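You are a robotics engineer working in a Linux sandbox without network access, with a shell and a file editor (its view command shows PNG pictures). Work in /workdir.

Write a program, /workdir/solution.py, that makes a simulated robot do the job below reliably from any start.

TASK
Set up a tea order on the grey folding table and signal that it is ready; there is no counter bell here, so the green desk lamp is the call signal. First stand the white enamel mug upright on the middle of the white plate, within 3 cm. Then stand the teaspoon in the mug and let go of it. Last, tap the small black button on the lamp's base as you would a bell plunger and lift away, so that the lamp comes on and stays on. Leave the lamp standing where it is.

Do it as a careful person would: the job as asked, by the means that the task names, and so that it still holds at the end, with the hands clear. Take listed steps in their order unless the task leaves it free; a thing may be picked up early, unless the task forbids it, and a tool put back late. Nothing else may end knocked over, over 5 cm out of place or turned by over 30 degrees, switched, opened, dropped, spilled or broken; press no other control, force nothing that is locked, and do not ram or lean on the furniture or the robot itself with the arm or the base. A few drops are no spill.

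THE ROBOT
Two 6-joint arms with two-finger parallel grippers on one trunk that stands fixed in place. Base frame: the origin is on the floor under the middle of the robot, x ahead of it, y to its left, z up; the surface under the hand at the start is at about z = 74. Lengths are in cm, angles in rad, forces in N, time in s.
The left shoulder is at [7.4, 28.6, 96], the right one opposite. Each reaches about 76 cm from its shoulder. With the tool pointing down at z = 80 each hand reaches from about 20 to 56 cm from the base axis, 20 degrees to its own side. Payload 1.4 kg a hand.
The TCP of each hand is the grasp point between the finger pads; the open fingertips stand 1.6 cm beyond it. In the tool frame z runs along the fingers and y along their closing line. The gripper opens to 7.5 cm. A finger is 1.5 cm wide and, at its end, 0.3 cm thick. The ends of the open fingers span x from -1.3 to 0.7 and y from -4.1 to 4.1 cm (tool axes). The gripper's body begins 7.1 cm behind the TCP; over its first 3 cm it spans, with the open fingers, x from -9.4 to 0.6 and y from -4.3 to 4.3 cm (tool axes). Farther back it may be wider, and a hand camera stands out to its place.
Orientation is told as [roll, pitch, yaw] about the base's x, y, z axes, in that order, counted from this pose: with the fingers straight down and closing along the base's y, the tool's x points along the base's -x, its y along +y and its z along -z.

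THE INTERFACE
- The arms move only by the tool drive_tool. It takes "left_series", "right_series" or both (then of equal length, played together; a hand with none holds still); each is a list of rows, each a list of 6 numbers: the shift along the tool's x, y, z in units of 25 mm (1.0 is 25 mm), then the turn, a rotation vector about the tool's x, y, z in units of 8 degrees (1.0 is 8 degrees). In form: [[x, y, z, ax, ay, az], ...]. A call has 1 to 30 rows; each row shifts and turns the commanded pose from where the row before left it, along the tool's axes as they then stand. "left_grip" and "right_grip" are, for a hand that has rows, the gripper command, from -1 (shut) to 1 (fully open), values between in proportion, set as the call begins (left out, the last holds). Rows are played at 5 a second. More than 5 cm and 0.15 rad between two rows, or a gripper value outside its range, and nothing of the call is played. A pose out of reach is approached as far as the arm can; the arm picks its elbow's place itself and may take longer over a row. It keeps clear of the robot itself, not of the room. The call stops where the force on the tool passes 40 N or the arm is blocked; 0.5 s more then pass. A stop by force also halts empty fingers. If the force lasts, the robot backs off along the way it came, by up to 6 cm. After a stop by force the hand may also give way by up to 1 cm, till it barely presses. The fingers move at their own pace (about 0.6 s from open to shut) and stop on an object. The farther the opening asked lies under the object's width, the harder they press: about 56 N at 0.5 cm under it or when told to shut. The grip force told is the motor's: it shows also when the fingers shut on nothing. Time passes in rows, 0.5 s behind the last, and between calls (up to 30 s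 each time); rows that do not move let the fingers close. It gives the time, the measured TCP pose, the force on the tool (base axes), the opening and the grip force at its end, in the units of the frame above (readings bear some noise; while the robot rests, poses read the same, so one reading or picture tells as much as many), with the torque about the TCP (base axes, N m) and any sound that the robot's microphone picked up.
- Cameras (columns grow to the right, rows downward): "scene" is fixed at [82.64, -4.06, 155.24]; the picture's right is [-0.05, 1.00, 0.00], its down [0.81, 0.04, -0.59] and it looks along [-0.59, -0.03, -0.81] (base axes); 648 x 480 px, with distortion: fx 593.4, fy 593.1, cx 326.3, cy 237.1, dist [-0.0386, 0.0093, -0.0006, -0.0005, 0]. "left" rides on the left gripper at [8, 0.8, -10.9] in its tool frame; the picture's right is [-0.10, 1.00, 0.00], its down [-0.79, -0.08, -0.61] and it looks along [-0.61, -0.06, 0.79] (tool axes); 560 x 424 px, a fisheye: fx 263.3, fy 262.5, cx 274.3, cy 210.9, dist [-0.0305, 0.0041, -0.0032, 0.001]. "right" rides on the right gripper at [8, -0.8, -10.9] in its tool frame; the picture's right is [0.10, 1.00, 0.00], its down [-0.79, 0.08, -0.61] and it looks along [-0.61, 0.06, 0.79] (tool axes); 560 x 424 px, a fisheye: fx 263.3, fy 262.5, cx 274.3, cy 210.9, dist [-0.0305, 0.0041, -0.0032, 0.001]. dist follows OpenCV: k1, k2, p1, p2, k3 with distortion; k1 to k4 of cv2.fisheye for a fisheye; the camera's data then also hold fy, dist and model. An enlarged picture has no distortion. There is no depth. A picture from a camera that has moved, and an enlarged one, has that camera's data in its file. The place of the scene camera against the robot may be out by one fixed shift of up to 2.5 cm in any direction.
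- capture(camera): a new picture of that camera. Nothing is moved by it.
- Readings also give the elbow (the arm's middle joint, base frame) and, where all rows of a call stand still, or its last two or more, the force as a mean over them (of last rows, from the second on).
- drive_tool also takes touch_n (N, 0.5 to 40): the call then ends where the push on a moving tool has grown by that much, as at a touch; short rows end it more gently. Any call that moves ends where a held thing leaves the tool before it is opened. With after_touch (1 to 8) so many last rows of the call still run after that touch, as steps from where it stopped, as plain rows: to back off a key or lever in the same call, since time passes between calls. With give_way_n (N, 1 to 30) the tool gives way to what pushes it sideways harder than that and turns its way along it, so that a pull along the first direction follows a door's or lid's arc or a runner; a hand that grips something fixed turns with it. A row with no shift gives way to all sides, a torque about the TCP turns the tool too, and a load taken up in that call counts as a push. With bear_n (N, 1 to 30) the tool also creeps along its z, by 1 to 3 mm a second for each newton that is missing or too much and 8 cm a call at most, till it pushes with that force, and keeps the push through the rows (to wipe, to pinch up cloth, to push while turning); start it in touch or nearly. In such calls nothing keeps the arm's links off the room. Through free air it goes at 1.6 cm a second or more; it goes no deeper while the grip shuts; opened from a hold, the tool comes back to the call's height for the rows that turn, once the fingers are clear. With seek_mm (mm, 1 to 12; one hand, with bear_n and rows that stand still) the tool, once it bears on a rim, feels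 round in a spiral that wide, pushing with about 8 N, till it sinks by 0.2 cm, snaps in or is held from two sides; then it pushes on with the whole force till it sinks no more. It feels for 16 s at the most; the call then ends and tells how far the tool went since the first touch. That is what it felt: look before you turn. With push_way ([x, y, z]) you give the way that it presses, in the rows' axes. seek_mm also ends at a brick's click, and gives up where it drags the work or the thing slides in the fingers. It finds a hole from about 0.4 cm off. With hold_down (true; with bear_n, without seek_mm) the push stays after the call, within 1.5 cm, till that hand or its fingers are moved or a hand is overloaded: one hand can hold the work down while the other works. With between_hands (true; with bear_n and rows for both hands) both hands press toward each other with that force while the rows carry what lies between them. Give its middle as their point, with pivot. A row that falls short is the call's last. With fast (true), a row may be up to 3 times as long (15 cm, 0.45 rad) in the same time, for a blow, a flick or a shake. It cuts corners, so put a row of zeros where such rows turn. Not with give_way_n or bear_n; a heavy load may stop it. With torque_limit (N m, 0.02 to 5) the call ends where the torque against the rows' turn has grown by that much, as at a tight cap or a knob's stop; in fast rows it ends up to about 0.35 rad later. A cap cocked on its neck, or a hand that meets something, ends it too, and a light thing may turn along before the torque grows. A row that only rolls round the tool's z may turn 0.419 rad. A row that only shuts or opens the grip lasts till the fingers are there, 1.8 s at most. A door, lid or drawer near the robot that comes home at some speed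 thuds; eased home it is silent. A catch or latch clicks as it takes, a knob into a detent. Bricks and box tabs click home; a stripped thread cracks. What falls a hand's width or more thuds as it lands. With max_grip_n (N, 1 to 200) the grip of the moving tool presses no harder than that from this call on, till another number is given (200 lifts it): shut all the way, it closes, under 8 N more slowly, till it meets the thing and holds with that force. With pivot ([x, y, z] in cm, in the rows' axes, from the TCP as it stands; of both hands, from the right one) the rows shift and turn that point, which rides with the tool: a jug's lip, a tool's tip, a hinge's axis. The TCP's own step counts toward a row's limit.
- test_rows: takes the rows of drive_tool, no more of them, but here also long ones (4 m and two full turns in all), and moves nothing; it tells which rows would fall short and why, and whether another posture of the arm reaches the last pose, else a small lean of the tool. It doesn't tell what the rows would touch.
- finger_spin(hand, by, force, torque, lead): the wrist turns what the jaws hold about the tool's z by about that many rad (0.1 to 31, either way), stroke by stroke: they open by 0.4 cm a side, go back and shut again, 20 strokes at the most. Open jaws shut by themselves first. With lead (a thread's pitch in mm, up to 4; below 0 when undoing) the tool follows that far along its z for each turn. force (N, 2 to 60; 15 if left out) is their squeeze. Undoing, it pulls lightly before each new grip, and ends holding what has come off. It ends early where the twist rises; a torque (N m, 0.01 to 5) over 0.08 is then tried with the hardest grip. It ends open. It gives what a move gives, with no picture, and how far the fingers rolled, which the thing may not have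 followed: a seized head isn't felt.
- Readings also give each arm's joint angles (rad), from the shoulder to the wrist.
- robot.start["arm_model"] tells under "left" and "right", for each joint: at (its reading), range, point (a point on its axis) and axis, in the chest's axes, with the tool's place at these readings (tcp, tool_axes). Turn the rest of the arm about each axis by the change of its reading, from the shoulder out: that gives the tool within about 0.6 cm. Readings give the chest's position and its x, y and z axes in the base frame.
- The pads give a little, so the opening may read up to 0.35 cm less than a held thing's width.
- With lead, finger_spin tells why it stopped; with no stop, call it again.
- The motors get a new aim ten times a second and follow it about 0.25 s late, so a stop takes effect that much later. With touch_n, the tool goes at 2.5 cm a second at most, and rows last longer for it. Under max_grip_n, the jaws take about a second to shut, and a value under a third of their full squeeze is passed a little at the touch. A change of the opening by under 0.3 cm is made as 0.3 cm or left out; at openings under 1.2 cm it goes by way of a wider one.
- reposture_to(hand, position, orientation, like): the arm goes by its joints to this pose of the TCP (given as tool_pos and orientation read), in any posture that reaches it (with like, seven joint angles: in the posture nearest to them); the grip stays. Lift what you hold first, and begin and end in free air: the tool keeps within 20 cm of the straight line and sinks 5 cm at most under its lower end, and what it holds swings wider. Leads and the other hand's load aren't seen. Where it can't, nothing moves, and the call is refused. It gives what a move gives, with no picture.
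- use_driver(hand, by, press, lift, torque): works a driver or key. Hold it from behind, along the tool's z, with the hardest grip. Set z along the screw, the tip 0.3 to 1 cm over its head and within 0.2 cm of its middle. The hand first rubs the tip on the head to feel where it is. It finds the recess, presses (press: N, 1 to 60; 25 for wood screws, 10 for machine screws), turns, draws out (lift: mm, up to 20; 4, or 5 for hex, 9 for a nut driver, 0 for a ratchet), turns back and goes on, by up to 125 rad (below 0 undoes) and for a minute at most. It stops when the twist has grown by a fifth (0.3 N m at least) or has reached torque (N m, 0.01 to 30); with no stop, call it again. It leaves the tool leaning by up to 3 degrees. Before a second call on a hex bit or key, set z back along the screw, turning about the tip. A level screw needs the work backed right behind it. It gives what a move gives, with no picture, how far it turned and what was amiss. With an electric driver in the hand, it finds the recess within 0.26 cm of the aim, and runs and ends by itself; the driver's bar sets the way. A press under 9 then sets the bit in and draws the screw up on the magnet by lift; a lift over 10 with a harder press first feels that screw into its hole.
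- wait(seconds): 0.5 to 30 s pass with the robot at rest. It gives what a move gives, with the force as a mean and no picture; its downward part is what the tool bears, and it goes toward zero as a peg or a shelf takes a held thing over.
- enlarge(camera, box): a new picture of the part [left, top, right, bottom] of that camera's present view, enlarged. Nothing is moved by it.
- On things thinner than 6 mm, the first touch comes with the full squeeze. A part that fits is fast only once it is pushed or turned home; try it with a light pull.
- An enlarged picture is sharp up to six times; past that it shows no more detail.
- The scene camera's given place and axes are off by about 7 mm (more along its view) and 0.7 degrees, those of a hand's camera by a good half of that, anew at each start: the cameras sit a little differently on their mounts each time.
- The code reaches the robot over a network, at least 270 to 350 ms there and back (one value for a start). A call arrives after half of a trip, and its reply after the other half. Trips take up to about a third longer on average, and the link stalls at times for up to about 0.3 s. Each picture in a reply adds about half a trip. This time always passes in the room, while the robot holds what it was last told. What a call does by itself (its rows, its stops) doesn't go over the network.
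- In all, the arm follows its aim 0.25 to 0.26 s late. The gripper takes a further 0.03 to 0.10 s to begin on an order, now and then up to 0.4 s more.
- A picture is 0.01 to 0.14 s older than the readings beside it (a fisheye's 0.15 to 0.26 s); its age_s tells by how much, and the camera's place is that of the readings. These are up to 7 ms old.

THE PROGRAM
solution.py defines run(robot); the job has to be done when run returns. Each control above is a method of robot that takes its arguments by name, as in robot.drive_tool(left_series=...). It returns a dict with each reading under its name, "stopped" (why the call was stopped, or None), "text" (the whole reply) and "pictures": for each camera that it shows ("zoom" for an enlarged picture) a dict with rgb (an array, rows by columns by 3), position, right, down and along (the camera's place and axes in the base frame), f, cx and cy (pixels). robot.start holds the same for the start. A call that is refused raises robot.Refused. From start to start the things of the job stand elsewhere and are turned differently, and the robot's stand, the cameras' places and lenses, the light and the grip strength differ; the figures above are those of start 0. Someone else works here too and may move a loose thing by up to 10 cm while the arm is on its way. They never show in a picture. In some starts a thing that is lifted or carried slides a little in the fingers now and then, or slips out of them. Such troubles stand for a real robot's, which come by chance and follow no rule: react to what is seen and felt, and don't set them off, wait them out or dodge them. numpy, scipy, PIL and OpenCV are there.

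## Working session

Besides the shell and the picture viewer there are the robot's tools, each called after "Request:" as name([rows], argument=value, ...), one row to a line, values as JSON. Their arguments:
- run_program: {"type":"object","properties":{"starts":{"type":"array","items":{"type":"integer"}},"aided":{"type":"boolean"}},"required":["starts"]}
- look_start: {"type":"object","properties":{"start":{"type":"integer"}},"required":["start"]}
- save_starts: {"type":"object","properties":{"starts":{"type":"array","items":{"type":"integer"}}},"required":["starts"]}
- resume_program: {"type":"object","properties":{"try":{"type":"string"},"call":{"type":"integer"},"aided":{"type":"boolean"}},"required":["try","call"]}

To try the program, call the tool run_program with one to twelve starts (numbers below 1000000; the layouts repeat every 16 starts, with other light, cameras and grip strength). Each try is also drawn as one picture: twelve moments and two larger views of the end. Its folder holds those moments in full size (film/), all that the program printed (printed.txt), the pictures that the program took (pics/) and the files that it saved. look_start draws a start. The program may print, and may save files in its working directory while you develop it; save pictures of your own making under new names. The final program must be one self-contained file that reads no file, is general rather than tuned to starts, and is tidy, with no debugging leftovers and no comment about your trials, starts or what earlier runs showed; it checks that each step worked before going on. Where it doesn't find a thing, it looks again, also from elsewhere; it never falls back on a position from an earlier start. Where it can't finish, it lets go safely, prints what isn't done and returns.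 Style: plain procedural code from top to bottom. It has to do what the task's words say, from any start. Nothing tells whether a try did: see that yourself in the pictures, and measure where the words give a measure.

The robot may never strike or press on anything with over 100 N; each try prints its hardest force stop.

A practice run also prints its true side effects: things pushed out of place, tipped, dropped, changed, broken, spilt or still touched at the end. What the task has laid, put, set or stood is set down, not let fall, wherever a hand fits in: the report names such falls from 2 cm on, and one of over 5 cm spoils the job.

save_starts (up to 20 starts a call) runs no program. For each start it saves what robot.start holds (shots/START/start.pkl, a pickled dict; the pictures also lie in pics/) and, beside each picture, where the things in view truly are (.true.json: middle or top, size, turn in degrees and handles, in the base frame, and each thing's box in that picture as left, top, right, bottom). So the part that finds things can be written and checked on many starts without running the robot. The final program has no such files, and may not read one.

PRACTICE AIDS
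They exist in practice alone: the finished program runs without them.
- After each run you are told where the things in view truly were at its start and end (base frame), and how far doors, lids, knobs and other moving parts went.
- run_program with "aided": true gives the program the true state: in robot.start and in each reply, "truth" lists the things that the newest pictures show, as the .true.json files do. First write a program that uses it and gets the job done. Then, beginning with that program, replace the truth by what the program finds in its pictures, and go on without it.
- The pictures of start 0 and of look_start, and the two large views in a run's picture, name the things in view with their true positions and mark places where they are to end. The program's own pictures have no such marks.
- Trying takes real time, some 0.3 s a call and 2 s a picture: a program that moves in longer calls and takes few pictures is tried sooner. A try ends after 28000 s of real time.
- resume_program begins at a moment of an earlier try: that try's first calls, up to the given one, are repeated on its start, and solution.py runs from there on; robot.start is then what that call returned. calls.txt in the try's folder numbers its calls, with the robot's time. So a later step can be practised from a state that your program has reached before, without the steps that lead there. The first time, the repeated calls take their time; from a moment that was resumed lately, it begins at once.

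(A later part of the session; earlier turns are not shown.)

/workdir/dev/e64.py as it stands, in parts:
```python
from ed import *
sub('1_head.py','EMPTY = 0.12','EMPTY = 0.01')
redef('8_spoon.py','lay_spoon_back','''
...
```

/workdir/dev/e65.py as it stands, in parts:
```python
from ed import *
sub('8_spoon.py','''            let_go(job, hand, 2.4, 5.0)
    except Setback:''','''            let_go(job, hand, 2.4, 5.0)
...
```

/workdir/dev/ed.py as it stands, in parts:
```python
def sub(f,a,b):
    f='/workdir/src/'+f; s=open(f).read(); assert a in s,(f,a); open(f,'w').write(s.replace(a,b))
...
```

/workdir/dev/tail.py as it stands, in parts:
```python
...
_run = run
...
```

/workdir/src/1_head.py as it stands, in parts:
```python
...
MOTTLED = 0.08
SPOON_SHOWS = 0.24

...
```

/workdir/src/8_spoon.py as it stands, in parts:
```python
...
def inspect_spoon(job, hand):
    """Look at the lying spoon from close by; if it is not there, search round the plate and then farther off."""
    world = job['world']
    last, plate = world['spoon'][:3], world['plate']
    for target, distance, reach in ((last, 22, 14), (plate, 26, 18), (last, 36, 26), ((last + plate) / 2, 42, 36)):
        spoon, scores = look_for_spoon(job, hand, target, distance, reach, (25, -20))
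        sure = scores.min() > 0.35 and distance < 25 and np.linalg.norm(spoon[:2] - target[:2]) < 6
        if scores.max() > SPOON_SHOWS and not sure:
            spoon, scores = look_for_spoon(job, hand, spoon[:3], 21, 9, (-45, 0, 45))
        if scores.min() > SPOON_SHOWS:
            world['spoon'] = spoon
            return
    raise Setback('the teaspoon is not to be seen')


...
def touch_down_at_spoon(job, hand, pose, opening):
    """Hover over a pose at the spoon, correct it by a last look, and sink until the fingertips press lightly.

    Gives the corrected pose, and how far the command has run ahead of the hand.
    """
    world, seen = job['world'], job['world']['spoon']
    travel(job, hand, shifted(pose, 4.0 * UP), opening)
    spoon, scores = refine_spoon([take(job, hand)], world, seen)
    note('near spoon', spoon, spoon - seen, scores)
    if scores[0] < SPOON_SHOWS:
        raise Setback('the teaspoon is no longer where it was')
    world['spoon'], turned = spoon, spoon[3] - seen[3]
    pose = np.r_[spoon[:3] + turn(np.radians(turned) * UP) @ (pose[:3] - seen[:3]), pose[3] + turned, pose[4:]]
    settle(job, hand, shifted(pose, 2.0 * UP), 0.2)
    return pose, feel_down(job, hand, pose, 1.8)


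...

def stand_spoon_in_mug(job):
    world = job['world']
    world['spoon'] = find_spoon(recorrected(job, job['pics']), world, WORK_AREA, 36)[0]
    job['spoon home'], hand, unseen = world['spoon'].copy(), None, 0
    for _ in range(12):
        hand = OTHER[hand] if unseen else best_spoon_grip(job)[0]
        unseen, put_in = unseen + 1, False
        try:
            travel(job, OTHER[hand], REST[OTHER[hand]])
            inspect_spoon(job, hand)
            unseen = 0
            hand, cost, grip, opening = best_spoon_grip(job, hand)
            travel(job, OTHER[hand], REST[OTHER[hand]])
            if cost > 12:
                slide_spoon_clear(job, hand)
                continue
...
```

View /workdir/pics/a.png

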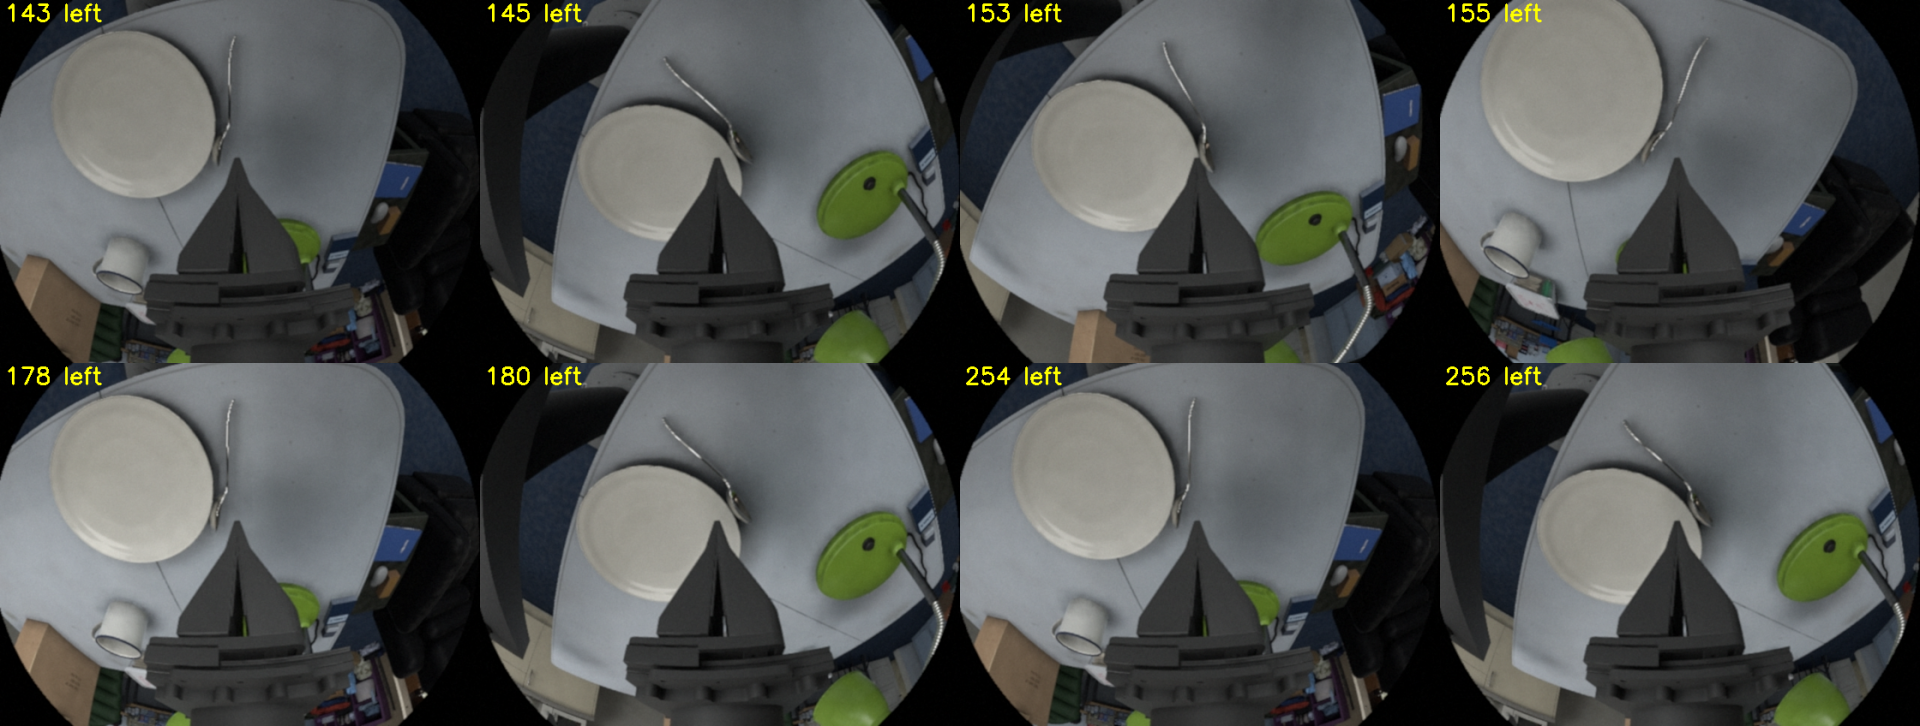

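```bash
cd /workdir && cat src/6_survey.py src/5_move.py; cat dev/build.py dev/ed.py; sed -n 95,106p runs/036_start1313*/calls.txt | cut -c1-200
```

```text
# ---------------------------------------------------------------- finding things

def note_marks(job):
    """Bring the places of the plate, the mug and the button up to date with their landmarks."""
    heights = {'plate': RIM['plate'][1], 'mug': RIM['mug'][1], 'button': BUTTON_ON_LAMP[2]}
    for kind, mark in job['mark'].items():
        job['world'][kind] = np.r_[job['marks'][mark], TABLE + heights[kind]]


def place_lamp(job, pics):
    """Find the lamp, and expect the button at its place on the foot. Tells whether the lamp was found."""
    lamp = find_lamp(pics)
    if lamp is not None:
        job['world'].update(lamp=lamp, button=lamp_point(lamp, BUTTON_ON_LAMP))
        job['mark'].pop('button', None)
    return lamp is not None


def sight_button(job, pic, reach):
    spot = find_button(pic, job['world']['button'], reach)
    if spot is not None:
        if 'button' not in job['mark']:
            job['mark']['button'] = new_mark(job, spot)
        add_point_sight(job, pic, job['mark']['button'], (0, 0, spot[2]), project(pic, spot))
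    return spot is not None


def first_bearings(job, pics):
    """Find the plate and the mug in each picture by itself, and calibrate roughly on them."""
    job['sights'] = []
    for kind in RIM:
        found = []
        for pic in pics:
            start = vote_for_rim(pic, kind, standing_rim(kind, (50, 0))[:3], 34)
            _, shares, edges = fit_rim([pic], kind, np.r_[start, 0, 0], np.array([3, 3, 2, 0.08, 0.08]))
            if shares[0] > 0.6:
                found.append((start, pic, edges[0]))
        if not found:
            raise Setback('the %s is not in sight' % kind)
        places = np.array([place for place, _, _ in found])
        near = cdist(places, places) < 7
        agreed = near[near.sum(1).argmax()]
        job['mark'][kind] = new_mark(job, places[agreed].mean(0))
        for _, pic, edges in compress(found, agreed):
            add_rim_sight(job, pic, job['mark'][kind], kind, edges)
    calibrate(job, 'soft_l1')
    note_marks(job)


def survey(job):
    """Look over the table with both hands, place the things and calibrate arms and cameras."""
    start = job['robot'].start
    pics = [prepare(raw, camera, start) for camera, raw in start['pictures'].items()]
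    place_lamp(job, pics)
    for aside in (0.0, 8.0, -8.0):
        for hand, lookouts in LOOKOUTS.items():
            travel(job, OTHER[hand], REST[OTHER[hand]])
            pics.append(take(job, 'scene'))
            poses = shifted(lookouts, [0, aside, 0])
            for i, pose in enumerate(poses[gaps_along(job, hand, poses, FULL_OPENING).min(0) > 1.0]):
                travel(job, hand, pose, FULL_OPENING if i == 0 else 0.0)
                pics.append(take(job, hand))
        try:
            return bearings(job, pics)
        except Setback as setback:
            print('Looking again:', setback)
    raise Setback('the things are not all to be seen')


def bearings(job, pics):
    world = job['world']
    first_bearings(job, pics)
    pics = [corrected(pic, job['errors']) for pic in pics]
    if not place_lamp(job, pics):
        raise Setback('the lamp is not in sight')
    job['sights'] = []
    for pic in pics:
        for kind in RIM:
            _, shares, edges = fit_rim([pic], kind, standing_rim(kind, world[kind]), np.array([1, 1, 0.7, 0.05, 0.05]))
            if shares[0] > 0.45:
                add_rim_sight(job, pic, job['mark'][kind], kind, edges[0])
        sight_button(job, pic, 3.5)
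        if pic.get('opening', 0) > 7:
            add_fingertip_sights(job, pic)
    calibrate(job)
    note_marks(job)
    job['pics'] = pics


def search_rim(pics, kind, expected, leeway, reach):
    """Fit a rim where it is expected or, failing that, wherever it shows within reach. Gives None if it does not."""
    fits = [fit_rim(pics, kind, expected, leeway)]
    if fits[0][1].max() < 0.7:
        fits += [fit_rim(pics, kind, np.r_[vote_for_rim(pic, kind, expected[:3], reach), 0, 0], leeway) for pic in pics]
    best = max(fits, key=lambda fit: np.linalg.norm(fit[1]))
    as_expected = np.linalg.norm(best[0][:3] - expected[:3]) < 1.2
    note(kind, 'rim', best[0] - expected, best[1]) if best[1].max() < 0.6 or not as_expected else 0
    return best if np.linalg.norm(best[1]) > (0.42 if as_expected else LEAST_SHARE[kind]) else None


def relocate(job, kind, pics, reach=13):
    """Find the standing plate or mug anew, and let the pictures improve the calibration. Gives its rim or None."""
    world = job['world']
    found = search_rim(pics, kind, np.r_[world[kind], 0, 0], np.array([2, 2, 0.7, 0.08, 0.08]), reach)
    if found is None:
        return None
    rim, shares, edges = found
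    if kind == 'mug' and off_plate_middle(world, rim) < 14:
        job['mark'].pop(kind, None)
        world[kind] = rim[:3]
        return rim
    if kind not in job['mark'] or np.linalg.norm(rim[:2] - world[kind][:2]) > 1.0:
        job['mark'][kind] = new_mark(job, rim)
    for pic, share, edge in zip(pics, shares, edges):
        if share > 0.45:
            add_rim_sight(job, pic, job['mark'][kind], kind, edge)
    calibrate(job)
    note_marks(job)
    return standing_rim(kind, world[kind])


def recorrected(job, pics):
    return [corrected(pic, job['errors']) for pic in pics]


def all_views(job):
    return [take(job, camera) for camera in ('left', 'right', 'scene')]
# ---------------------------------------------------------------- moving

def where(job, hand):
    """The hand's true pose."""
    pose = read_pose(job['reading'], hand)
    off = job['errors'][hand][:9] @ joint_levers(hand, pose[None, :3], axes_of(pose[None]))[0]
    return pose_of(pose[:3] + off[:3], turn(off[3:]) @ axes_of(pose))


def opening_of(job, hand):
    return job['reading'][hand + '_opening']


def rows_through(job, hand, poses):
    """The rows that take a hand from where it is through true poses."""
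    P, R = poses[:, :3], axes_of(poses)
    for _ in range(3):
        off = job['errors'][hand][:9] @ joint_levers(hand, P, R)
        P, R = poses[:, :3] - off[:, :3], Rotation.from_rotvec(-off[:, 3:]).as_matrix() @ axes_of(poses)
    now = read_pose(job['reading'], hand)
    P, R = np.vstack([now[:3], P]), np.concatenate([axes_of(now)[None], R])
    shifts = np.einsum('nij,ni->nj', R[:-1], np.diff(P, axis=0))
    turns = Rotation.from_matrix(R[:-1].transpose(0, 2, 1) @ R[1:]).as_rotvec(degrees=True)
    return np.c_[shifts / 2.5, turns / 8].tolist()


def play(job, hand, rows, opening=None, **options):
    """Play rows, with the fingers at an opening if one is given. Tells why they were stopped, if they were."""
    if opening is not None:
        options[hand + '_grip'] = float(2 * opening / FULL_OPENING - 1)
    for i in range(0, len(rows), 30):
        job['reading'] = job['robot'].drive_tool(**{hand + '_series': rows[i:i + 30]}, **options)
        if job['reading']['stopped'] or 'out of reach' in job['reading']['text']:
            note('short', hand, job['reading']['text'].split('as the arm can:')[-1][:70]) if not job['reading']['stopped'] else 0
            break
    return job['reading']['stopped']


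def unwound(hand, poses):
    """The poses with their headings counted the way that the wrist can turn."""
    poses = np.array(poses, float)
    ahead = heading_from_shoulder(hand, poses[..., :3])
    poses[..., 3] = ahead + wrap(poses[..., 3] - ahead)
    return poses


def chain(hand, stops, step=2.5):
    """Poses along straight legs from the first stop through the others."""
    stops = unwound(hand, stops)
    return np.vstack([between(a, b, step) for a, b in zip(stops, stops[1:])])


def move(job, hand, *stops, step=2.5, **options):
    """Go straight from stop to stop. If the other arm is in the way, it goes back toward its rest."""
    other = OTHER[hand]
    for _ in range(5):
        poses = chain(hand, [where(job, hand), *stops], step)
        stopped = play(job, hand, rows_through(job, hand, poses) + [STILL], **options)
        if 'meet the other arm' not in job['reading']['text']:
            break
        stops = poses[np.linalg.norm(wrap(poses - where(job, hand)) / [1, 1, 1, 2, 2, 2], axis=1).argmin():]
        back = chain(other, clear_way(job, other, where(job, other), REST[other], opening_of(job, other)))
        play(job, other, rows_through(job, other, back[:3]) + [STILL])
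    return stopped


def short_of(job, hand, goal):
    return np.linalg.norm(where(job, hand)[:3] - goal[:3])


def set_fingers(job, hand, opening):
    return play(job, hand, [STILL] * 4, opening)


def settle(job, hand, goal, within=0.15):
    """Take up what the soft joints have left short of a pose."""
    for _ in range(3):
        if short_of(job, hand, goal) > within:
            move(job, hand, goal)


def ease_to(job, hand, goal, force):
    """Go gently to a pose. Gives how far short of it something keeps the hand.

    Friction can feel like a touch or hold the soft joints still, so the hand counts as held only when it has
    stopped twice without gain or its command has run well ahead of it; that lead is then taken back.
    """
    lead, halts = np.zeros(3), 0
    for _ in range(8):
        before = short_of(job, hand, goal)
        stopped = move(job, hand, goal, step=1.0, touch_n=force)
        short = short_of(job, hand, goal)
        if short < 0.3:
            return short
        lead = np.zeros(3) if stopped else lead + (goal - where(job, hand))[:3]
        halts += bool(stopped) and short > before - 0.15
        if halts == 2 or np.linalg.norm(lead) > 3.0:
            break
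    note('held', short, lead, halts)
    move(job, hand, shifted(where(job, hand), -0.7 * lead))
    return short


def gap_to_arm(job, hand, X, planned=()):
    """The distance of points from an arm, as it stands and in any poses planned for it."""
    balls, radii, _ = arm_balls(hand, np.array([where(job, hand), *planned]), opening_of(job, hand))
    gaps = cdist(X.reshape(-1, 3), balls.reshape(-1, 3)) - np.tile(radii, len(balls))
    return gaps.min(1).reshape(X.shape[:-1])


def gaps_along(job, hand, poses, opening, load=(), touching=(), others=()):
    """For each thing and pose: the gap to the arm and its load. The finger ends may touch the things named.

    The last two entries stand for the other arm, which needs a wide berth, and for the joints' limits.
    """
    X, radii, room = arm_balls(hand, poses, opening, load)
    gaps = gaps_to_things(X, job['world'])
    for name in set(touching) & set(gaps):
        gaps[name][:, :FINGER_END_BALLS] = np.inf
    to_arm = (gap_to_arm(job, OTHER[hand], X, others) - radii).min(1)
    return np.array([(gap - radii).min(1) for gap in gaps.values()] + [0.4 * to_arm, 40 * (room - 0.04)])


def tightness(job, hand, poses, opening, touching=()):
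    """A cost for each pose that grows as its gaps close."""
    gaps = gaps_along(job, hand, poses, opening, touching=touching)
    return (0.12 * np.maximum(MARGIN - gaps, 0) ** 2 + 20 * np.maximum(0.3 - gaps, 0)).sum(0)


def with_other_at_rest(job, hand):
    """The job as it will stand once the other hand has gone to its rest."""
    other = OTHER[hand]
    resting = {other + '_tool_pos': REST[other][:3], other + '_orientation': [0, 0, 0]}
    return dict(job, reading={**job['reading'], **resting})


def clear_way(job, hand, start, goal, width):
    """The stops of the shortest way between two poses that keeps clear of things and within the joints' range."""
    detours = grid([0, -6, -12, 6], [0, -8, 8], [0, 5, 10, 16])[1:]
    ways = [[start, goal]] + [[start, shifted((start + goal) / 2, by), goal] for by in detours]
    ways += [[start, shifted(start, by), shifted(goal, by), goal] for by in detours]
    ways += [[start, shifted(end, by), goal] for by in detours for end in (start, goal)]
    ways.sort(key=lambda way: np.linalg.norm(np.diff(way, axis=0)[:, :3], axis=1).sum())
    best, least = None, np.inf
    for way in ways:
        poses = np.vstack([start, chain(hand, way, 2.0)])
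        gaps = gaps_along(job, hand, poses, width, job['load'][hand])
        ends = gaps[:, [0, -1], None]
        leaving = np.minimum(ends - 0.3 + 0.25 * cdist(poses[[0, -1], :3], poses[:, :3]), 1.0)
        wanted = np.maximum(ends - 0.2 * np.abs(ends) - 0.1, leaving).min(1)
        short = (np.minimum(wanted, MARGIN) - gaps).max()
        if short < least:
            best, least = way, short
        if least <= 0:
            break
    if least > 1.0:
        raise Setback('the %s hand has no clear way' % hand)
    return best


def travel(job, hand, goal, opening=None):
    """Go to a pose by a clear way, and set the fingers only once the hand is there."""
    way = clear_way(job, hand, where(job, hand), goal, max(opening_of(job, hand), opening or 0))
    stopped = move(job, hand, *way[1:])
    if stopped or short_of(job, hand, goal) > 4.0:
        raise Setback('the %s hand did not arrive: %s' % (hand, stopped or 'out of reach'))
    if opening is not None and abs(opening - opening_of(job, hand)) > 0.3:
        set_fingers(job, hand, opening)


def take(job, camera):
    raw = job['robot'].capture(camera=camera)['pictures'][camera]
    return corrected(prepare(raw, camera, job['reading']), job['errors'])


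def sight_gap(job, hand, poses, target):
    """For each pose, how closely the line from the hand's camera to a place passes anything tall."""
    cameras = poses[:, :3] + axes_of(poses) @ CAMERA_IN_TOOL
    rays = target + np.linspace(0.25, 1, 8)[:, None, None] * (cameras - target)
    gaps = dict(gaps_to_things(rays, job['world']), arm=gap_to_arm(job, OTHER[hand], rays))
    return np.min([gaps[name].min(0) for name in ('lamp', 'trunk', 'mug', 'arm') if name in gaps], 0)


def look_at(job, hand, target, distance, heading, pitch, others=()):
    """Take a picture of a place from the viewpoint most like the one asked for that leaves the other arm its poses."""
    tries = grid([0, 5, 10, 16], np.arange(-60, 61, 15), np.arange(-20, 31, 10))
    in_tool = CAMERA_IN_TOOL + (distance + tries[:, :1]) * CLEAR_OF_FINGERS
    poses = poses_with(in_tool, target, heading + tries[:, 1], pitch + tries[:, 2])
    hidden = sight_gap(job, hand, poses, target) < 2.0
    clear = gaps_along(job, hand, poses, opening_of(job, hand), others=others).min(0)
    cost = np.abs(tries) @ [0.15, 0.03, 0.07] + 3 * hidden + 4 * np.maximum(3.5 - clear, 0)
    note('watch', tries[cost.argmin()], cost.min(), clear[cost.argmin()]) if len(others) else 0
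    travel(job, hand, poses[cost.argmin()], 0.0)
    return take(job, hand)


def heading_from_shoulder(hand, place):
    return heading_of(place - SHOULDER[hand])


def feel_down(job, hand, goal, beyond, step=0.4):
    """Sink to a pose, and at most some way beyond it, until the hand presses lightly on something.

    Gives how far the command has run ahead of the hand.
    """
    if ease_to(job, hand, shifted(goal, 0.8 * UP), 22) > 1.0:
        return 0.0
    lead, free = 0.0, job['reading'][hand + '_contact_force'][2]
    while lead < PRESSING_LEAD and where(job, hand)[2] > goal[2] - beyond:
        height = where(job, hand)[2] - step
        if play(job, hand, rows_through(job, hand, np.r_[goal[:2], height, goal[3:]][None])):
            return 0.0
        lead += where(job, hand)[2] - height
        if lead > 0.3 and job['reading'][hand + '_contact_force'][2] > free + PRESSING_FORCE:
            break
    return lead


def drawn_back(poses, by):
    """The poses moved back along the fingers."""
    return shifted(poses, -by * axes_of(poses)[..., 2])


def let_go(job, hand, opening, back):
    job['load'][hand] = []
    set_fingers(job, hand, opening)
    move(job, hand, drawn_back(where(job, hand), back), step=1.2)
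import glob,sys,re
parts=[open(f).read().rstrip('\n') for f in sorted(glob.glob('/workdir/src/[0-9]_*.py'))]
s='\n\n\n'.join(parts)+'\n'
if 'final' in sys.argv:
    s=re.sub(r'(?m)^ *note\(.*\n','',s); s=re.sub(r'\n{4,}','\n\n\n',s)
else:
    s+=open('/workdir/dev/tail.py').read()
    for a in sys.argv[1:]: s+='\n'+open(a).read()
compile(s,'solution.py','exec'); open('/workdir/solution.py','w').write(s); print(len(s.splitlines()),'lines')
def sub(f,a,b):
    f='/workdir/src/'+f; s=open(f).read(); assert a in s,(f,a); open(f,'w').write(s.replace(a,b))
def redef(f,name,new):
    """replace a whole top-level function"""
    f='/workdir/src/'+f; s=open(f).read(); i=s.index('def '+name+'('); j=s.find('\n\n\ndef ',i); k=s.find('\n\n\n# ---',i)
    j=min([x for x in (j,k) if x>0],default=len(s.rstrip('\n')))
    open(f,'w').write(s[:i]+new.strip('\n')+s[j:] if new.strip() else s[:i]+s[j:].lstrip('\n'))
95 162.1 s drive_tool
96 163.1 s drive_tool
97 165.4 s drive_tool
98 167.5 s drive_tool
99 168.7 s drive_tool
100 170.5 s drive_tool
101 172.3 s drive_tool
102 172.6 s capture
103 175.4 s drive_tool
104 175.7 s capture
105 178.3 s drive_tool
106 178.7 s capture
```

```bash
cd /workdir && cat src/7_mug.py src/9_lamp.py src/4_calib.py src/2_arm.py
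```

```text
# ---------------------------------------------------------------- step 1: the mug onto the plate

def inspect_mug(job, hand):
    """Look at the mug, its handle and the plate from close by."""
    world, pics = job['world'], [take(job, 'scene')]
    for turned, distance, reach in ((-15, 24, 13), (35, 24, 13), (0, 36, 25), (-45, 36, 25), (50, 40, 35)):
        heading = heading_from_shoulder(hand, world['mug']) + turned
        pics = recorrected(job, pics[-2:]) + [look_at(job, hand, world['mug'], distance, heading, 10)]
        before = world['mug']
        rim = relocate(job, 'mug', pics, reach)
        if rim is not None and turned != -15 and np.linalg.norm(rim[:2] - before[:2]) < 3:
            pics = recorrected(job, pics)
            relocate(job, 'plate', pics)
            world['handle'] = find_handle(pics, world['mug'])[0]
            note('empty mug shows', standing_spoon_shows(pics[-2:], world['mug']))
            return
    raise Setback('the mug is not to be seen standing')


def foot_of(rim):
    """The middle of the mug's foot, taken down to the level of its lowest point."""
    axis = turn([rim[3], rim[4], 0]) @ UP
    return rim[:3] - RIM['mug'][1] * axis - MUG_FOOT * np.hypot(axis[0], axis[1]) * UP


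def mug_grips(world):
    """Poses that pinch the mug's wall at the rim or take its handle by the sides, and how awkward each is."""
    mug, handle = world['mug'], world['handle']
    heading, pitch, side = grid(np.arange(-90, 91, 10), np.arange(0, 61, 10), [-90, 90]).T
    depth = np.interp(pitch, [10, 60], [1.8, 0.5])
    wall = poses_with(np.zeros(3), mug + 4.0 * level(heading + side) - depth[:, None] * UP, heading, pitch)
    wall_cost = np.abs(pitch - 10) / 20 + 20 * (np.abs(wrap(heading + side - handle)) < 45)
    turned, pitch = grid([-10, 0, 10], np.arange(10, 61, 10)).T
    strap = poses_with(np.zeros(3), mug + 6.7 * level(handle) - 1.8 * UP, wrap(handle + 180 + turned), pitch)
    strap_cost = HANDLE_COST + np.abs(pitch - 35) / 40 + np.abs(turned) / 15
    return np.vstack([wall, strap]), np.r_[wall_cost, strap_cost]


def loop_grips(world):
    """Poses that reach in nearly level and pinch the top of the handle with one finger through it."""
    turned, roll = grid([-20, -10, 0, 10, 20], [-80, -70, 70, 80]).T
    place = world['mug'] + 5.4 * level(world['handle']) - 0.7 * UP
    poses = poses_with(FINGER_PAD, place, world['handle'] + turned, 0, roll)
    return poses, np.abs(turned) / 10 + (80 - np.abs(roll)) / 10


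def lifted(poses, world):
    """The poses with the mug raised a little and started toward the plate."""
    way = (world['plate'] - world['mug']) * [1, 1, 0]
    return shifted(poses, CARRY_HEIGHT * UP + way * min(1, 2.0 / np.linalg.norm(way)))


def choose_mug_grip(job, hand, kind):
    """The best grip of a kind, and its cost."""
    grips, cost = kind(job['world'])
    cost += np.abs(grips[:, 3] - heading_from_shoulder(hand, grips[:, :3])) / 80
    for poses in (drawn_back(grips, 6.0), drawn_back(grips, 3.0), grips, lifted(grips, job['world'])):
        cost += tightness(job, hand, poses, MUG_OPENING, touching=('mug', 'handle'))
    return grips[cost.argmin()], cost.min()


def choose_nearer_place(job, hand, grip):
    """The shift that takes the mug to a free place where it is easy to grip from above."""
    world = job['world']
    distance, turned = grid([5, 8, 11, 14, 17], [-30, -15, 0, 15, 30]).T
    shifts = -distance[:, None] * level(heading_from_shoulder(hand, world['mug']) + turned)
    cost = distance / 5 + np.abs(turned) / 40
    cost += tightness(job, hand, grip + np.c_[shifts, 0 * shifts], MUG_OPENING, touching=('mug', 'handle'))
    gaps = gaps_to_things(world['mug'] - 6.5 * UP + np.linspace(0.25, 1, 4)[:, None, None] * shifts, world)
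    cost += (np.maximum(7.0 - np.minimum(gaps['plate'], gaps['foot']), 0) ** 2).sum(0)
    cost += [choose_mug_grip(dict(job, world=dict(world, mug=world['mug'] + by)), hand, mug_grips)[1] for by in shifts]
    note('nearer', shifts[cost.argmin()], cost.min())
    return shifts[cost.argmin()]


def hold_mug(job, hand, rim):
    """Note how a mug with this rim sits in the hand."""
    pose = where(job, hand)
    P, R, tilt = pose[:3], axes_of(pose), turn([rim[3], rim[4], 0])
    job['hold'] = (rim[:3] - P) @ R, tilt @ UP @ R
    ring = 3.3 * level(np.arange(0, 360, 45))
    balls = rim[:3] + np.vstack([ring - 0.8 * UP, ring - 6.8 * UP]) @ tilt.T
    job['load'][hand] = list(np.c_[(balls - P) @ R, np.ones(16)])


def held_rim(job, pose):
    centre, axis = (axes_of(pose) @ part for part in job['hold'])
    return np.r_[pose[:3] + centre, -np.arcsin(axis[1]), np.arcsin(axis[0])]


def check_mug_hold(job, hand, pics):
    """Measure how the mug sits in the hand; it may have slid down and swung about the fingers."""
    rim, grip = held_rim(job, where(job, hand)), where(job, hand)[:3]
    hinge = level(heading_of(rim[:3] - grip) + 90)
    fits = []
    for slid, swung in grid([0, 0.9, 1.8, 2.7], [0, 0.2, 0.4, -0.2]):
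        start = np.r_[grip + turn(swung * hinge) @ (rim[:3] - slid * UP - grip), rim[3:] + swung * hinge[:2]]
        fits.append(fit_rim(pics, 'mug', start, np.array([0.7, 0.7, 0.7, 0.05, 0.05]))[:2])
        if len(fits) == 1 and fits[0][1].max() > 0.55:
            break
    found, shares = max(fits, key=lambda fit: (fit[1] ** 2).sum() - 0.02 * np.linalg.norm(fit[0][:3] - rim[:3]))
    note('hold', rim, found - rim, shares, opening_of(job, hand))
    if (shares ** 2).sum() > 0.45 ** 2:
        hold_mug(job, hand, found)


def grasp_mug(job, hand, grip):
    """Close the fingers on the mug and lift it just off the table. Gives the pose in which it was gripped."""
    world, seen = job['world'], job['world']['mug']
    course = [shifted(grip, t * (world['plate'] - seen) * [1, 1, 0] + up * UP) for t in (0, 0.5, 1) for up in (0, 8)]
    look_at(job, OTHER[hand], (seen + world['plate']) / 2, 44, 75 if hand == 'left' else -75, 25, course)
    travel(job, hand, drawn_back(grip, 6.0), MUG_OPENING)
    rim = relocate(job, 'mug', all_views(job))
    if rim is None or np.linalg.norm(rim[:2] - seen[:2]) > 1.2:
        raise Setback('the mug is no longer where it was')
    grip = shifted(grip, world['mug'] - seen)
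    settle(job, hand, drawn_back(grip, 4.5), 0.3)
    if ease_to(job, hand, grip, 22) > 1.2:
        raise Setback('the fingers met something at the mug')
    hold_mug(job, hand, rim)
    job['handle in hand'] = world['handle'] - grip[3]
    check_still_held(job, hand, 'mug', set_fingers(job, hand, 0.0))
    note('gripped', grip, where(job, hand), opening_of(job, hand), job['reading'][hand + '_finger_force'])
    del world['mug']
    job['mark'].pop('mug', None)
    settle(job, hand, shifted(grip, 1.5 * UP), 0.7)
    return grip


def check_still_held(job, hand, name, stopped):
    if stopped or opening_of(job, hand) < EMPTY:
        raise Setback('the %s did not come along: %s' % (name, stopped or 'the fingers are empty'))


def pose_over_plate(job, hand):
    """The pose that has the held mug at carrying height over the plate's middle, turned only as the arm needs."""
    pose, turns = where(job, hand), np.arange(-90, 91, 10)
    handle = level(pose[3] + job['handle in hand'])
    foot = (foot_of(held_rim(job, pose)) + MIDDLE_TOWARD_HANDLE / 2 * handle - pose[:3]) @ axes_of(pose)
    poses = poses_with(foot, np.r_[job['world']['plate'][:2], TABLE + CARRY_HEIGHT], pose[3] + turns, pose[4])
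    down = shifted(poses, (PLATE_FLOOR - CARRY_HEIGHT) * UP)
    cost = np.abs(turns) / 30 + sum(tightness(job, hand, p, 1.0) for p in (down, drawn_back(down, 6)))
    return poses[cost.argmin()]


def carry_mug(job, hand):
    """Take the mug over the plate in short legs, each begun only when it hangs high enough. Gives the last pose."""
    for _ in range(20):
        start, goal = where(job, hand), pose_over_plate(job, hand)
        if np.linalg.norm(goal[:3] - start[:3]) < 1.0:
            return goal
        legs = [np.r_[start[:2], goal[2], start[3:]]]
        if start[2] > goal[2] - 0.7:
            legs.extend(chain(hand, clear_way(job, hand, legs[0], goal, 1.0), 1.6)[:4])
        check_still_held(job, hand, 'mug', move(job, hand, *legs))
        pics = all_views(job)
        check_mug_hold(job, hand, pics)
        if short_of(job, hand, goal) < 2.0:
            relocate(job, 'plate', pics)
    raise Setback('the mug could not be brought over the plate')


def set_mug_down(job, hand, above):
    """Lower the mug from a pose until it rests on what is under it, and let go."""
    foot = foot_of(held_rim(job, above))
    off_middle = off_plate_middle(job['world'], foot)
    under = np.interp(off_middle, [2.5, 6.0, 14.0, 14.5], [PLATE_FLOOR, RIM['plate'][1], RIM['plate'][1], 0])
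    lead = feel_down(job, hand, shifted(above, (TABLE + under - foot[2]) * UP), under + 1.0)
    note('set down', lead, foot_of(held_rim(job, where(job, hand))), job['world']['plate'])
    move(job, hand, shifted(where(job, hand), 0.6 * lead * UP))
    release_mug(job, hand)


def release_mug(job, hand):
    foot = foot_of(held_rim(job, where(job, hand)))
    on_plate = off_plate_middle(job['world'], foot) < 12
    job['world']['mug'] = np.r_[foot[:2], TABLE + on_plate * PLATE_FLOOR + RIM['mug'][1]]
    job['world']['handle'] = where(job, hand)[3] + job['handle in hand']
    let_go(job, hand, MUG_OPENING, 6.0)


def move_mug(job, hand):
    """Take the mug to the plate or, if it stands too far off or under the lamp for that, first to a nearer place."""
    grip, cost = choose_mug_grip(job, hand, mug_grips)
    loop, loop_cost = choose_mug_grip(job, hand, loop_grips)
    note('costs', cost, loop_cost)
    if min(cost, loop_cost) > 30:
        raise Setback('the hand has no room at the mug')
    if cost < loop_cost + 6:
        up = lifted(grip, job['world']) - grip
        check_still_held(job, hand, 'mug', move(job, hand, grasp_mug(job, hand, grip) + up, step=0.8))
        check_mug_hold(job, hand, all_views(job))
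        set_mug_down(job, hand, carry_mug(job, hand))
    else:
        by = choose_nearer_place(job, hand, loop)
        above = shifted(grasp_mug(job, hand, loop), by + 2.0 * UP)
        check_still_held(job, hand, 'mug', move(job, hand, above, step=0.8))
        set_mug_down(job, hand, above)


def mug_off_middle(world):
    """How far from the plate's middle the mug stands, whether its handle is counted in or not."""
    return off_plate_middle(world, world['mug'] + np.outer([0, MIDDLE_TOWARD_HANDLE], level(world['handle']))).max()


def stand_mug_on_plate(job):
    world = job['world']
    hand = 'right' if world['mug'][1] + world['plate'][1] < 16 else 'left'
    for attempt in range(9):
        try:
            travel(job, OTHER[hand], REST[OTHER[hand]])
            inspect_mug(job, hand)
            note('mug stands', world['mug'], world['plate'], mug_off_middle(world))
            if mug_off_middle(world) < (NEAR_MIDDLE if attempt < 3 else NEAR_ENOUGH):
                return
            move_mug(job, hand)
        except Setback as setback:
            print('Trying the mug again:', setback)
            if not job['load'][hand]:
                move(job, hand, drawn_back(where(job, hand), 3.0))
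            elif opening_of(job, hand) < EMPTY:
                release_mug(job, hand)
            else:
                set_mug_down(job, hand, where(job, hand))
    raise Setback('the mug does not stand on the middle of the plate')
# ---------------------------------------------------------------- step 3: the button

def choose_tap(job, hand):
    """The pose in which the shut fingertips rest on the button."""
    button = job['world']['button']
    turned, pitch = grid(np.arange(-90, 91, 10), np.arange(10, 56, 5)).T
    poses = poses_with(FINGERTIP_EDGE, button, heading_from_shoulder(hand, button) + turned, pitch)
    cost = np.abs(turned) / 60 + np.abs(pitch - 15) / 12
    for p in (poses, shifted(poses, HOVER * UP)):
        cost += tightness(job, hand, p, 0.0, touching=('foot', 'table'))
    return poses[cost.argmin()]


def measure_button(job, hand):
    """The top of the button as the hand close by sees it; the width of its collar tells how far away it is."""
    pic = take(job, hand)
    spot = find_button(pic, job['world']['button'], 3.5)
    if spot is None:
        raise Setback('the button is not where it was')
    u, v = np.clip(project(pic, spot), 45, np.array(pic['maps'].shape[1::-1]) - 45).astype(int).tolist()
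    raw = job['robot'].enlarge(camera=hand, box=[u - 44, v - 33, u + 44, v + 33])['pictures']['zoom']
    zoom = corrected(prepare(raw, hand, job['reading']), job['errors'])
    ray = spot - zoom['position']
    across, steps = unit(np.cross(ray, UP)), np.linspace(-1.7, 1.7, 341)
    X = spot + steps[:, None, None] * unit(np.cross(across, ray)) + steps[:, None] * across
    green = at_pixels(zoom['maps'], project(zoom, X))[..., 2]
    labels = cv2.connectedComponents((green < 0.6 * np.percentile(green, 70)).astype(np.uint8))[1]
    widths = (labels == labels[170, 170]).sum(1)
    widest = (widths > 0.97 * widths.max())[:, None] & (labels == labels[170, 170])
    farther = COLLAR_WIDTH / (0.01 * widths.max())
    note('collar', spot, X[widest].mean(0), widths.max(), np.linalg.norm(ray))
    if abs(farther - 1) > 0.15:
        return spot + CAP_HEIGHT * UP
    return zoom['position'] + farther * (X[widest].mean(0) - zoom['position']) + CAP_HEIGHT * UP


def hover_over_button(job, hand):
    """Bring the shut fingertips over the button. Gives the pose in which they would rest on it."""
    tap = choose_tap(job, hand)
    travel(job, hand, shifted(tap, (HOVER + 1.0) * UP), 0.0)
    move(job, hand, shifted(tap, HOVER * UP))
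    return shifted(tap, measure_button(job, hand) - job['world']['button'])


def tap_button(job, hand, tap, force):
    """One stroke down onto the button and up again. Tells whether the lamp came on."""
    dark = glow(all_views(job), job['world']['lamp'])
    move(job, hand, shifted(tap, 1.8 * UP))
    settle(job, hand, shifted(tap, 1.0 * UP), 0.12)
    heights = np.r_[np.linspace(0.6, -0.2 * force, 7), 0.0, 2.0]
    play(job, hand, rows_through(job, hand, shifted(np.tile(tap, (9, 1)), heights[:, None] * UP)),
         touch_n=force, after_touch=2)
    note('tapped', tap[:3] + axes_of(tap) @ FINGERTIP_EDGE - job['world']['button'], where(job, hand) - tap, job['reading']['text'][-14:])
    move(job, hand, shifted(tap, HOVER * UP))
    rise = np.percentile(glow(all_views(job), job['world']['lamp']) - dark, 70, axis=1)
    note('rise', rise)
    return rise.max() > 0.2


def inspect_lamp(job, hand):
    """Look at the button from close by; if it is not there, find the lamp anew from farther off."""
    world = job['world']
    for turned in (0, -30, 30):
        heading = heading_from_shoulder(hand, world['button']) + turned
        if sight_button(job, look_at(job, hand, world['button'], 22, heading, 15), 3.0):
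            calibrate(job)
            note_marks(job)
            return
        look_at(job, hand, world['button'], 38, heading, 25)
        place_lamp(job, all_views(job))
    raise Setback('the button is not to be seen')


def switch_lamp_on(job):
    hand = 'left' if job['world']['button'][1] > -8 else 'right'
    for beyond, force in ((-0.2, 10), (0.4, 12), (-0.7, 12), (-0.2, 16), (0.4, 16), (-0.7, 16)):
        try:
            travel(job, OTHER[hand], REST[OTHER[hand]])
            inspect_lamp(job, hand)
            tap = hover_over_button(job, hand)
            if tap_button(job, hand, shifted(tap, beyond * level(tap[3])), force):
                return
        except Setback as setback:
            print('Trying the button again:', setback)
    raise Setback('the lamp does not come on')
# ---------------------------------------------------------------- calibration
# A sight is a picture with points of a landmark (or of the hand itself), the pixels at which they show,
# and the direction in which each pixel counts.

def add_sight(job, pic, mark, points, pixels, across):
    job['sights'].append((dict(pic, maps=None), mark, points, pixels, across))


def add_point_sight(job, pic, mark, point, pixel):
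    add_sight(job, pic, mark, np.array([point, point]), np.array([pixel, pixel]), np.eye(2))


def add_rim_sight(job, pic, mark, kind, edges):
    which, pixels, across = (part[::3] for part in edges)
    add_sight(job, pic, mark, rim_points(kind, standing_rim(kind, (0, 0)))[which], pixels, 0.6 * across)


def add_fingertip_sights(job, pic):
    """Sight the tips of open fingers, where they stand dark against something light."""
    P, R = pic['tool']
    for side in (-1, 1):
        tip = np.array([0.5, side * (pic['opening'] / 2 + 0.25), 1.5])
        u, v = project(corrected(pic, {pic['camera']: 0 * ARM_ERROR_SIZES}), P + R @ tip).astype(int)
        patch = pic['maps'][v - 26:v + 50, u - 30:u + 31, 0]
        dark, light = np.percentile(patch[-12:], 15), np.median(patch[:16])
        finger = cv2.morphologyEx((patch < (dark + light) / 2).astype(np.uint8), cv2.MORPH_OPEN, np.ones((3, 3)))
        labels = cv2.connectedComponents(finger)[1]
        k = np.bincount(labels[-1], finger[-1]).argmax()
        rows, columns = np.nonzero(labels == k)
        end = rows <= rows.min() + 2
        if light - dark > 0.4 and k > 0 and rows.min() > 0 and end.sum() <= 24:
            add_point_sight(job, pic, None, tip, (u - 30 + columns[end].mean(), v - 26 + rows.min()))


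def calibrate(job, loss='cauchy'):
    """Adjust the errors of arms and cameras, and the landmarks' places, so that all sights agree."""
    sizes = np.concatenate(list(ERROR_SIZES.values()))

    def unpack(x):
        return dict(zip(ERROR_SIZES, np.split(x[:len(sizes)] * sizes, [15, 30]))), x[len(sizes):].reshape(-1, 2)

    def misfits(x):
        errors, marks = unpack(x)
        parts = [0.5 * x[:len(sizes)].repeat(4), (marks - job['marks']).ravel() / 20]
        for pic, mark, points, pixels, across in job['sights']:
            pic = corrected(pic, errors)
            X = pic['hand'][0] + points @ pic['hand'][1].T if mark is None else points + np.r_[marks[mark], 0]
            parts.append(((project(pic, X) - pixels) * across).sum(1))
        return np.concatenate(parts)

    x = np.r_[np.concatenate(list(job['errors'].values())) / sizes, job['marks'].ravel()]
    job['errors'], job['marks'] = unpack(least_squares(misfits, x, loss=loss, f_scale=1.5, ftol=1e-3, max_nfev=25).x)


def new_mark(job, place):
    job['marks'] = np.vstack([job['marks'], place[:2]])
    return len(job['marks']) - 1
# ---------------------------------------------------------------- the arm and what it must keep clear of

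def solve_arm(hand, P, R):
    """For tool places P and axes R: the room left to the joint limits, and each joint's axis and point."""
    root = SHOULDER[hand]
    wrist, z = P - R @ WRIST_TO_TCP, R[:, :, 2]
    swing = heading_of(wrist - root)
    out, side = level(swing), level(swing + 90)
    lean = np.arctan2((z * out).sum(1), -z[:, 2])
    along = np.sin(lean)[:, None] * out - np.cos(lean)[:, None] * UP
    front = np.cross(along, side)
    shoulder, knuckle = root + 2.0 * out, wrist - WRIST_LINK * along
    r, h = ((knuckle - shoulder) * out).sum(1), knuckle[:, 2] - root[2]
    bend = np.arccos(np.clip((r * r + h * h - UPPER_ARM ** 2 - FOREARM ** 2) / (2 * UPPER_ARM * FOREARM), -1, 1))
    lift = np.arctan2(r, h) - np.arctan2(FOREARM * np.sin(bend), UPPER_ARM + FOREARM * np.cos(bend))
    elbow = shoulder + UPPER_ARM * (np.sin(lift)[:, None] * out + np.cos(lift)[:, None] * UP)
    q = np.c_[np.radians(swing), lift, bend + 0.24, np.pi - lean - lift - bend - 0.24,
              np.arcsin(np.clip((z * side).sum(1), -1, 1)),
              np.arctan2(-(R[:, :, 1] * front).sum(1), -(R[:, :, 0] * front).sum(1))]
    room = np.minimum(q - JOINT_MIN, JOINT_MAX - q)
    room[:, 2] = np.minimum(room[:, 2], (UPPER_ARM + FOREARM - np.hypot(r, h)) / 10)
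    return (room.min(1), np.stack([UP + 0 * out, side, side, side, front, z], 1),
            np.stack([root + 0 * out, shoulder, elbow, knuckle, wrist, wrist], 1))


def joint_levers(hand, P, R):
    """How an offset in each joint, the wrist's sag under the hand and the arm's height shift and turn the tool."""
    _, axes, points = solve_arm(hand, P, R)
    levers = np.concatenate([np.cross(axes, P[:, None] - points), axes], 2)
    weight = np.cross((P + R @ HAND_WEIGHT_AT)[:, None] - points, -UP)
    sag = levers * (weight * axes).sum(2, keepdims=True)
    return np.concatenate([levers, sag[:, 3:5], np.broadcast_to([0, 0, 1, 0, 0, 0], (len(P), 1, 6))], 1)


def arm_balls(hand, poses, opening, load=()):
    """Balls that fill the hand, its load and the forearm at each pose, their radii, and the joints' room."""
    P, R = poses[:, :3], axes_of(poses)
    room, axes, points = solve_arm(hand, P, R)
    own = np.array([(x, s * (opening / 2 + y), z, r) for x, y, z, r in FINGER for s in (-1, 1)] + PALM + list(load))
    links = [points[:, 2] + t * (points[:, 3] - points[:, 2]) for t in np.linspace(0, 1, 6)]
    links += [points[:, 4], points[:, 4] + 4.0 * axes[:, 4]]
    X = np.concatenate([P[:, None] + np.einsum('nij,bj->nbi', R, own[:, :3]), np.stack(links, 1)], 1)
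    return X, np.r_[own[:, 3], np.full(len(links), 4.2)], room


def cone_gap(X, a, b, radius_a, radius_b):
    """How far points lie outside a solid cone with flat ends."""
    a, b = np.asarray(a, float), np.asarray(b, float)
    length = np.linalg.norm(b - a)
    s = (X - a) @ (b - a) / length
    radius = radius_a + (radius_b - radius_a) * np.clip(s / length, 0, 1)
    off, end = np.sqrt(np.maximum(((X - a) ** 2).sum(-1) - s * s, 0)) - radius, np.maximum(-s, s - length)
    return np.hypot(np.maximum(off, 0), np.maximum(end, 0)) + np.minimum(np.maximum(off, end), 0)


def lamp_point(lamp, point):
    """A point of the lamp's own frame in the base frame; lamp is [x, y, heading]."""
    return np.array([lamp[0], lamp[1], TABLE]) + np.asarray(point) @ turn(np.radians(lamp[2]) * UP).T


def off_plate_middle(world, X):
    return np.linalg.norm(X[..., :2] - world['plate'][:2], axis=-1)


def ground_under(world, X):
    """The height of the plate or the table under points."""
    radius, height = RIM['plate']
    profile = [PLATE_WELL, radius - 0.1, radius + 0.2], [PLATE_FLOOR, height, 0]
    return TABLE + np.interp(off_plate_middle(world, X), *profile)


def gaps_to_things(X, world):
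    """The distance of points from each thing that is known."""
    gaps = {'table': X[..., 2] - TABLE,
            'trunk': np.minimum(np.hypot(np.maximum(X[..., 0] - 17.0, 0), np.maximum(X[..., 2] - 86.0, 0)),
                                np.hypot(X[..., 0] + 3.0, X[..., 1]) - 5.0)}
    if 'plate' in world:
        gaps['plate'] = cone_gap(X, world['plate'] - 2 * UP, world['plate'], 10.0, 10.0)
    if 'mug' in world:
        mug = world['mug']
        gaps['mug'] = cone_gap(X, mug - 8 * UP, mug + 0.2 * UP, 4.1, 4.3)
        if 'handle' in world:
            loop, across = mug + 5.2 * level(world['handle']) - 3 * UP, 0.7 * level(world['handle'] + 90)
            gaps['handle'] = cone_gap(X, loop - across, loop + across, 2.4, 2.4)
        if 'spoon stands' in world:
            gaps['spoon'] = cone_gap(X, mug, mug + 4.5 * UP, 4.5, 6.5)
    if 'lamp' in world:
        L = (X - lamp_point(world['lamp'], (0, 0, 0))) @ turn(np.radians(world['lamp'][2]) * UP)
        gaps['foot'] = cone_gap(L, *LAMP_FOOT)
        gaps['lamp'] = np.min([cone_gap(L, *part) for part in LAMP_NECK + LAMP_SHADE], 0) - 1.0
    return gaps
```

```bash
cd /workdir && cat > dev/e70.py <<'E'
import sys; sys.path.insert(0,'/workdir/dev')
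from ed import *
sub('1_head.py','SPOON_SHOWS = 0.24','SPOON_SHOWS, SPOON_FAINT = 0.24, 0.15')
sub('8_spoon.py',"""    last, plate = world['spoon'][:3], world['plate']
""","""    last, plate, least = world['spoon'][:3], world['plate'], job['least spoon score']
""")
sub('8_spoon.py',"if scores.max() > SPOON_SHOWS and not sure:","if scores.max() > least and not sure:")
sub('8_spoon.py',"if scores.min() > SPOON_SHOWS:","if scores.min() > least:")
sub('8_spoon.py',"if scores[0] < SPOON_SHOWS:","if scores[0] < job['least spoon score']:")
sub('8_spoon.py',"""def stand_spoon_in_mug(job):
""","""def stand_spoon_in_mug(job):
    \"\"\"Take the spoon and put it in until it stands there.

    Once neither hand has seen it plainly, a faint showing is accepted, as of a spoon that leans on its edge.
    \"\"\"
""")
sub('8_spoon.py',"""        unseen, put_in = unseen + 1, False
""","""        job['least spoon score'] = SPOON_SHOWS if unseen < 2 else SPOON_FAINT
        unseen, put_in = unseen + 1, False
""")
E
python3 dev/e70.py; cat dev/tail.py; cat dev/p_drop2.py
```

```text
# ======== development wrapper
import pickle as _pk, time as _tm, traceback as _tb
_LOG = []; _OUT = []; _JOB = []
def note(*a):
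    _OUT.append('[%d] ' % len(_LOG) + ' '.join(str(np.round(np.asarray(x, float), 2).tolist()) if isinstance(x, (np.ndarray, float, np.floating)) else str(x) for x in a))
def _strip(r):
    r = dict(r)
    if 'pictures' in r: r['pictures'] = {c: {k: v for k, v in p.items() if k != 'rgb'} for c, p in r['pictures'].items()}
    return r
class _Spy:
    def __init__(s, robot): s._r = robot; s.start = robot.start; s.Refused = robot.Refused
    def __getattr__(s, n):
        f = getattr(s._r, n)
        def g(**k):
            r = f(**k); _LOG.append((n, k, _strip(r)))
            if r.get('stopped'): note('STOP', r['stopped'][:75])
            return r
        return g
def _trace(name):
    f = globals()[name]
    def g(*a, **k):
        t = _tm.process_time()
        try: r = f(*a, **k)
        except Exception as e:
            note(name, 'raised', repr(e)); raise
        note(name, [x for x in a if isinstance(x, str)], '%.1fs' % (_tm.process_time() - t), '->', *(r if isinstance(r, tuple) else [r])[:_TRACE[name]])
        return r
    globals()[name] = g
_new_job = new_job
def new_job(robot):
    j = _new_job(robot); _JOB.append(j); return j
_run = run
def run(robot):
    for n in _TRACE:
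        if n in globals(): _trace(n)
    try: (globals().get('_probe') or _run)(_Spy(robot))
    except Exception: print(_tb.format_exc()[-900:])
    if _JOB:
        j = _JOB[0]; note('world', {k: np.round(np.asarray(v, float), 1).tolist() for k, v in j['world'].items()})
        for k, v in j['errors'].items(): note(k, v / ERROR_SIZES[k])
    _pk.dump((_strip(robot.start), _LOG), open('log.pkl', 'wb')); open('notes.txt', 'w').write('\n'.join(_OUT) + '\n')
_TRACE = {}
# practice only: the first carry lays the spoon on the plate where it cannot be gripped; the lamp is skipped
_put = put_spoon_in
def put_spoon_in(job, hand):
    if job.get('dropped'): return _put(job, hand)
    job['dropped'] = True
    w = job['world']; rng = np.random.default_rng(int(abs(job['errors']['left'][0] * 1e6)))
    pose = where(job, hand); found = []
    for _ in range(60):
        a = heading_of(job['spoon home'][:3] - w['plate']) + rng.uniform(-60, 60); r = rng.uniform(5.5, 9.5); t = rng.choice([-1, 1]) * rng.uniform(50, 100)
        c = w['plate'] + r * level(a); h = a + t
        goal = poses_with(job['hold'][0], c + 2.0 * UP, pose[3] + wrap(h - w['spoon'][3]), pose[4])
        if tightness(job, hand, unwound(hand, goal[None]), 2.0)[0] > 2.5: continue
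        s = np.r_[c, h]; s[:3] = at_rest(w, s[None])[0][0]
        if best_spoon_grip(dict(job, world=dict(w, spoon=s)))[1] > 14: break
    note('DROP at r', r, t)
    travel(job, hand, shifted(goal, 3 * UP)); move(job, hand, goal)
    set_fingers(job, hand, 2.0); set_fingers(job, hand, 0.0); move(job, hand, shifted(goal, 6 * UP))
    raise Setback('dropped')
def switch_lamp_on(job): pass
```

```bash
cd /workdir && cat > dev/p_resume.py <<'E'
# practice only: the whole job from a resumed moment, where robot.start has no pictures
def _probe(robot):
    robot.start = dict(robot.start, pictures={c: robot.capture(camera=c)['pictures'][c] for c in ('scene', 'left', 'right')})
    _run(robot)
E
python3 dev/build.py dev/p_resume.py; ls -d runs/036*
```

```text
1692 lines
runs/036_start1311
runs/036_start1313
runs/036_start213
runs/036_start52
```

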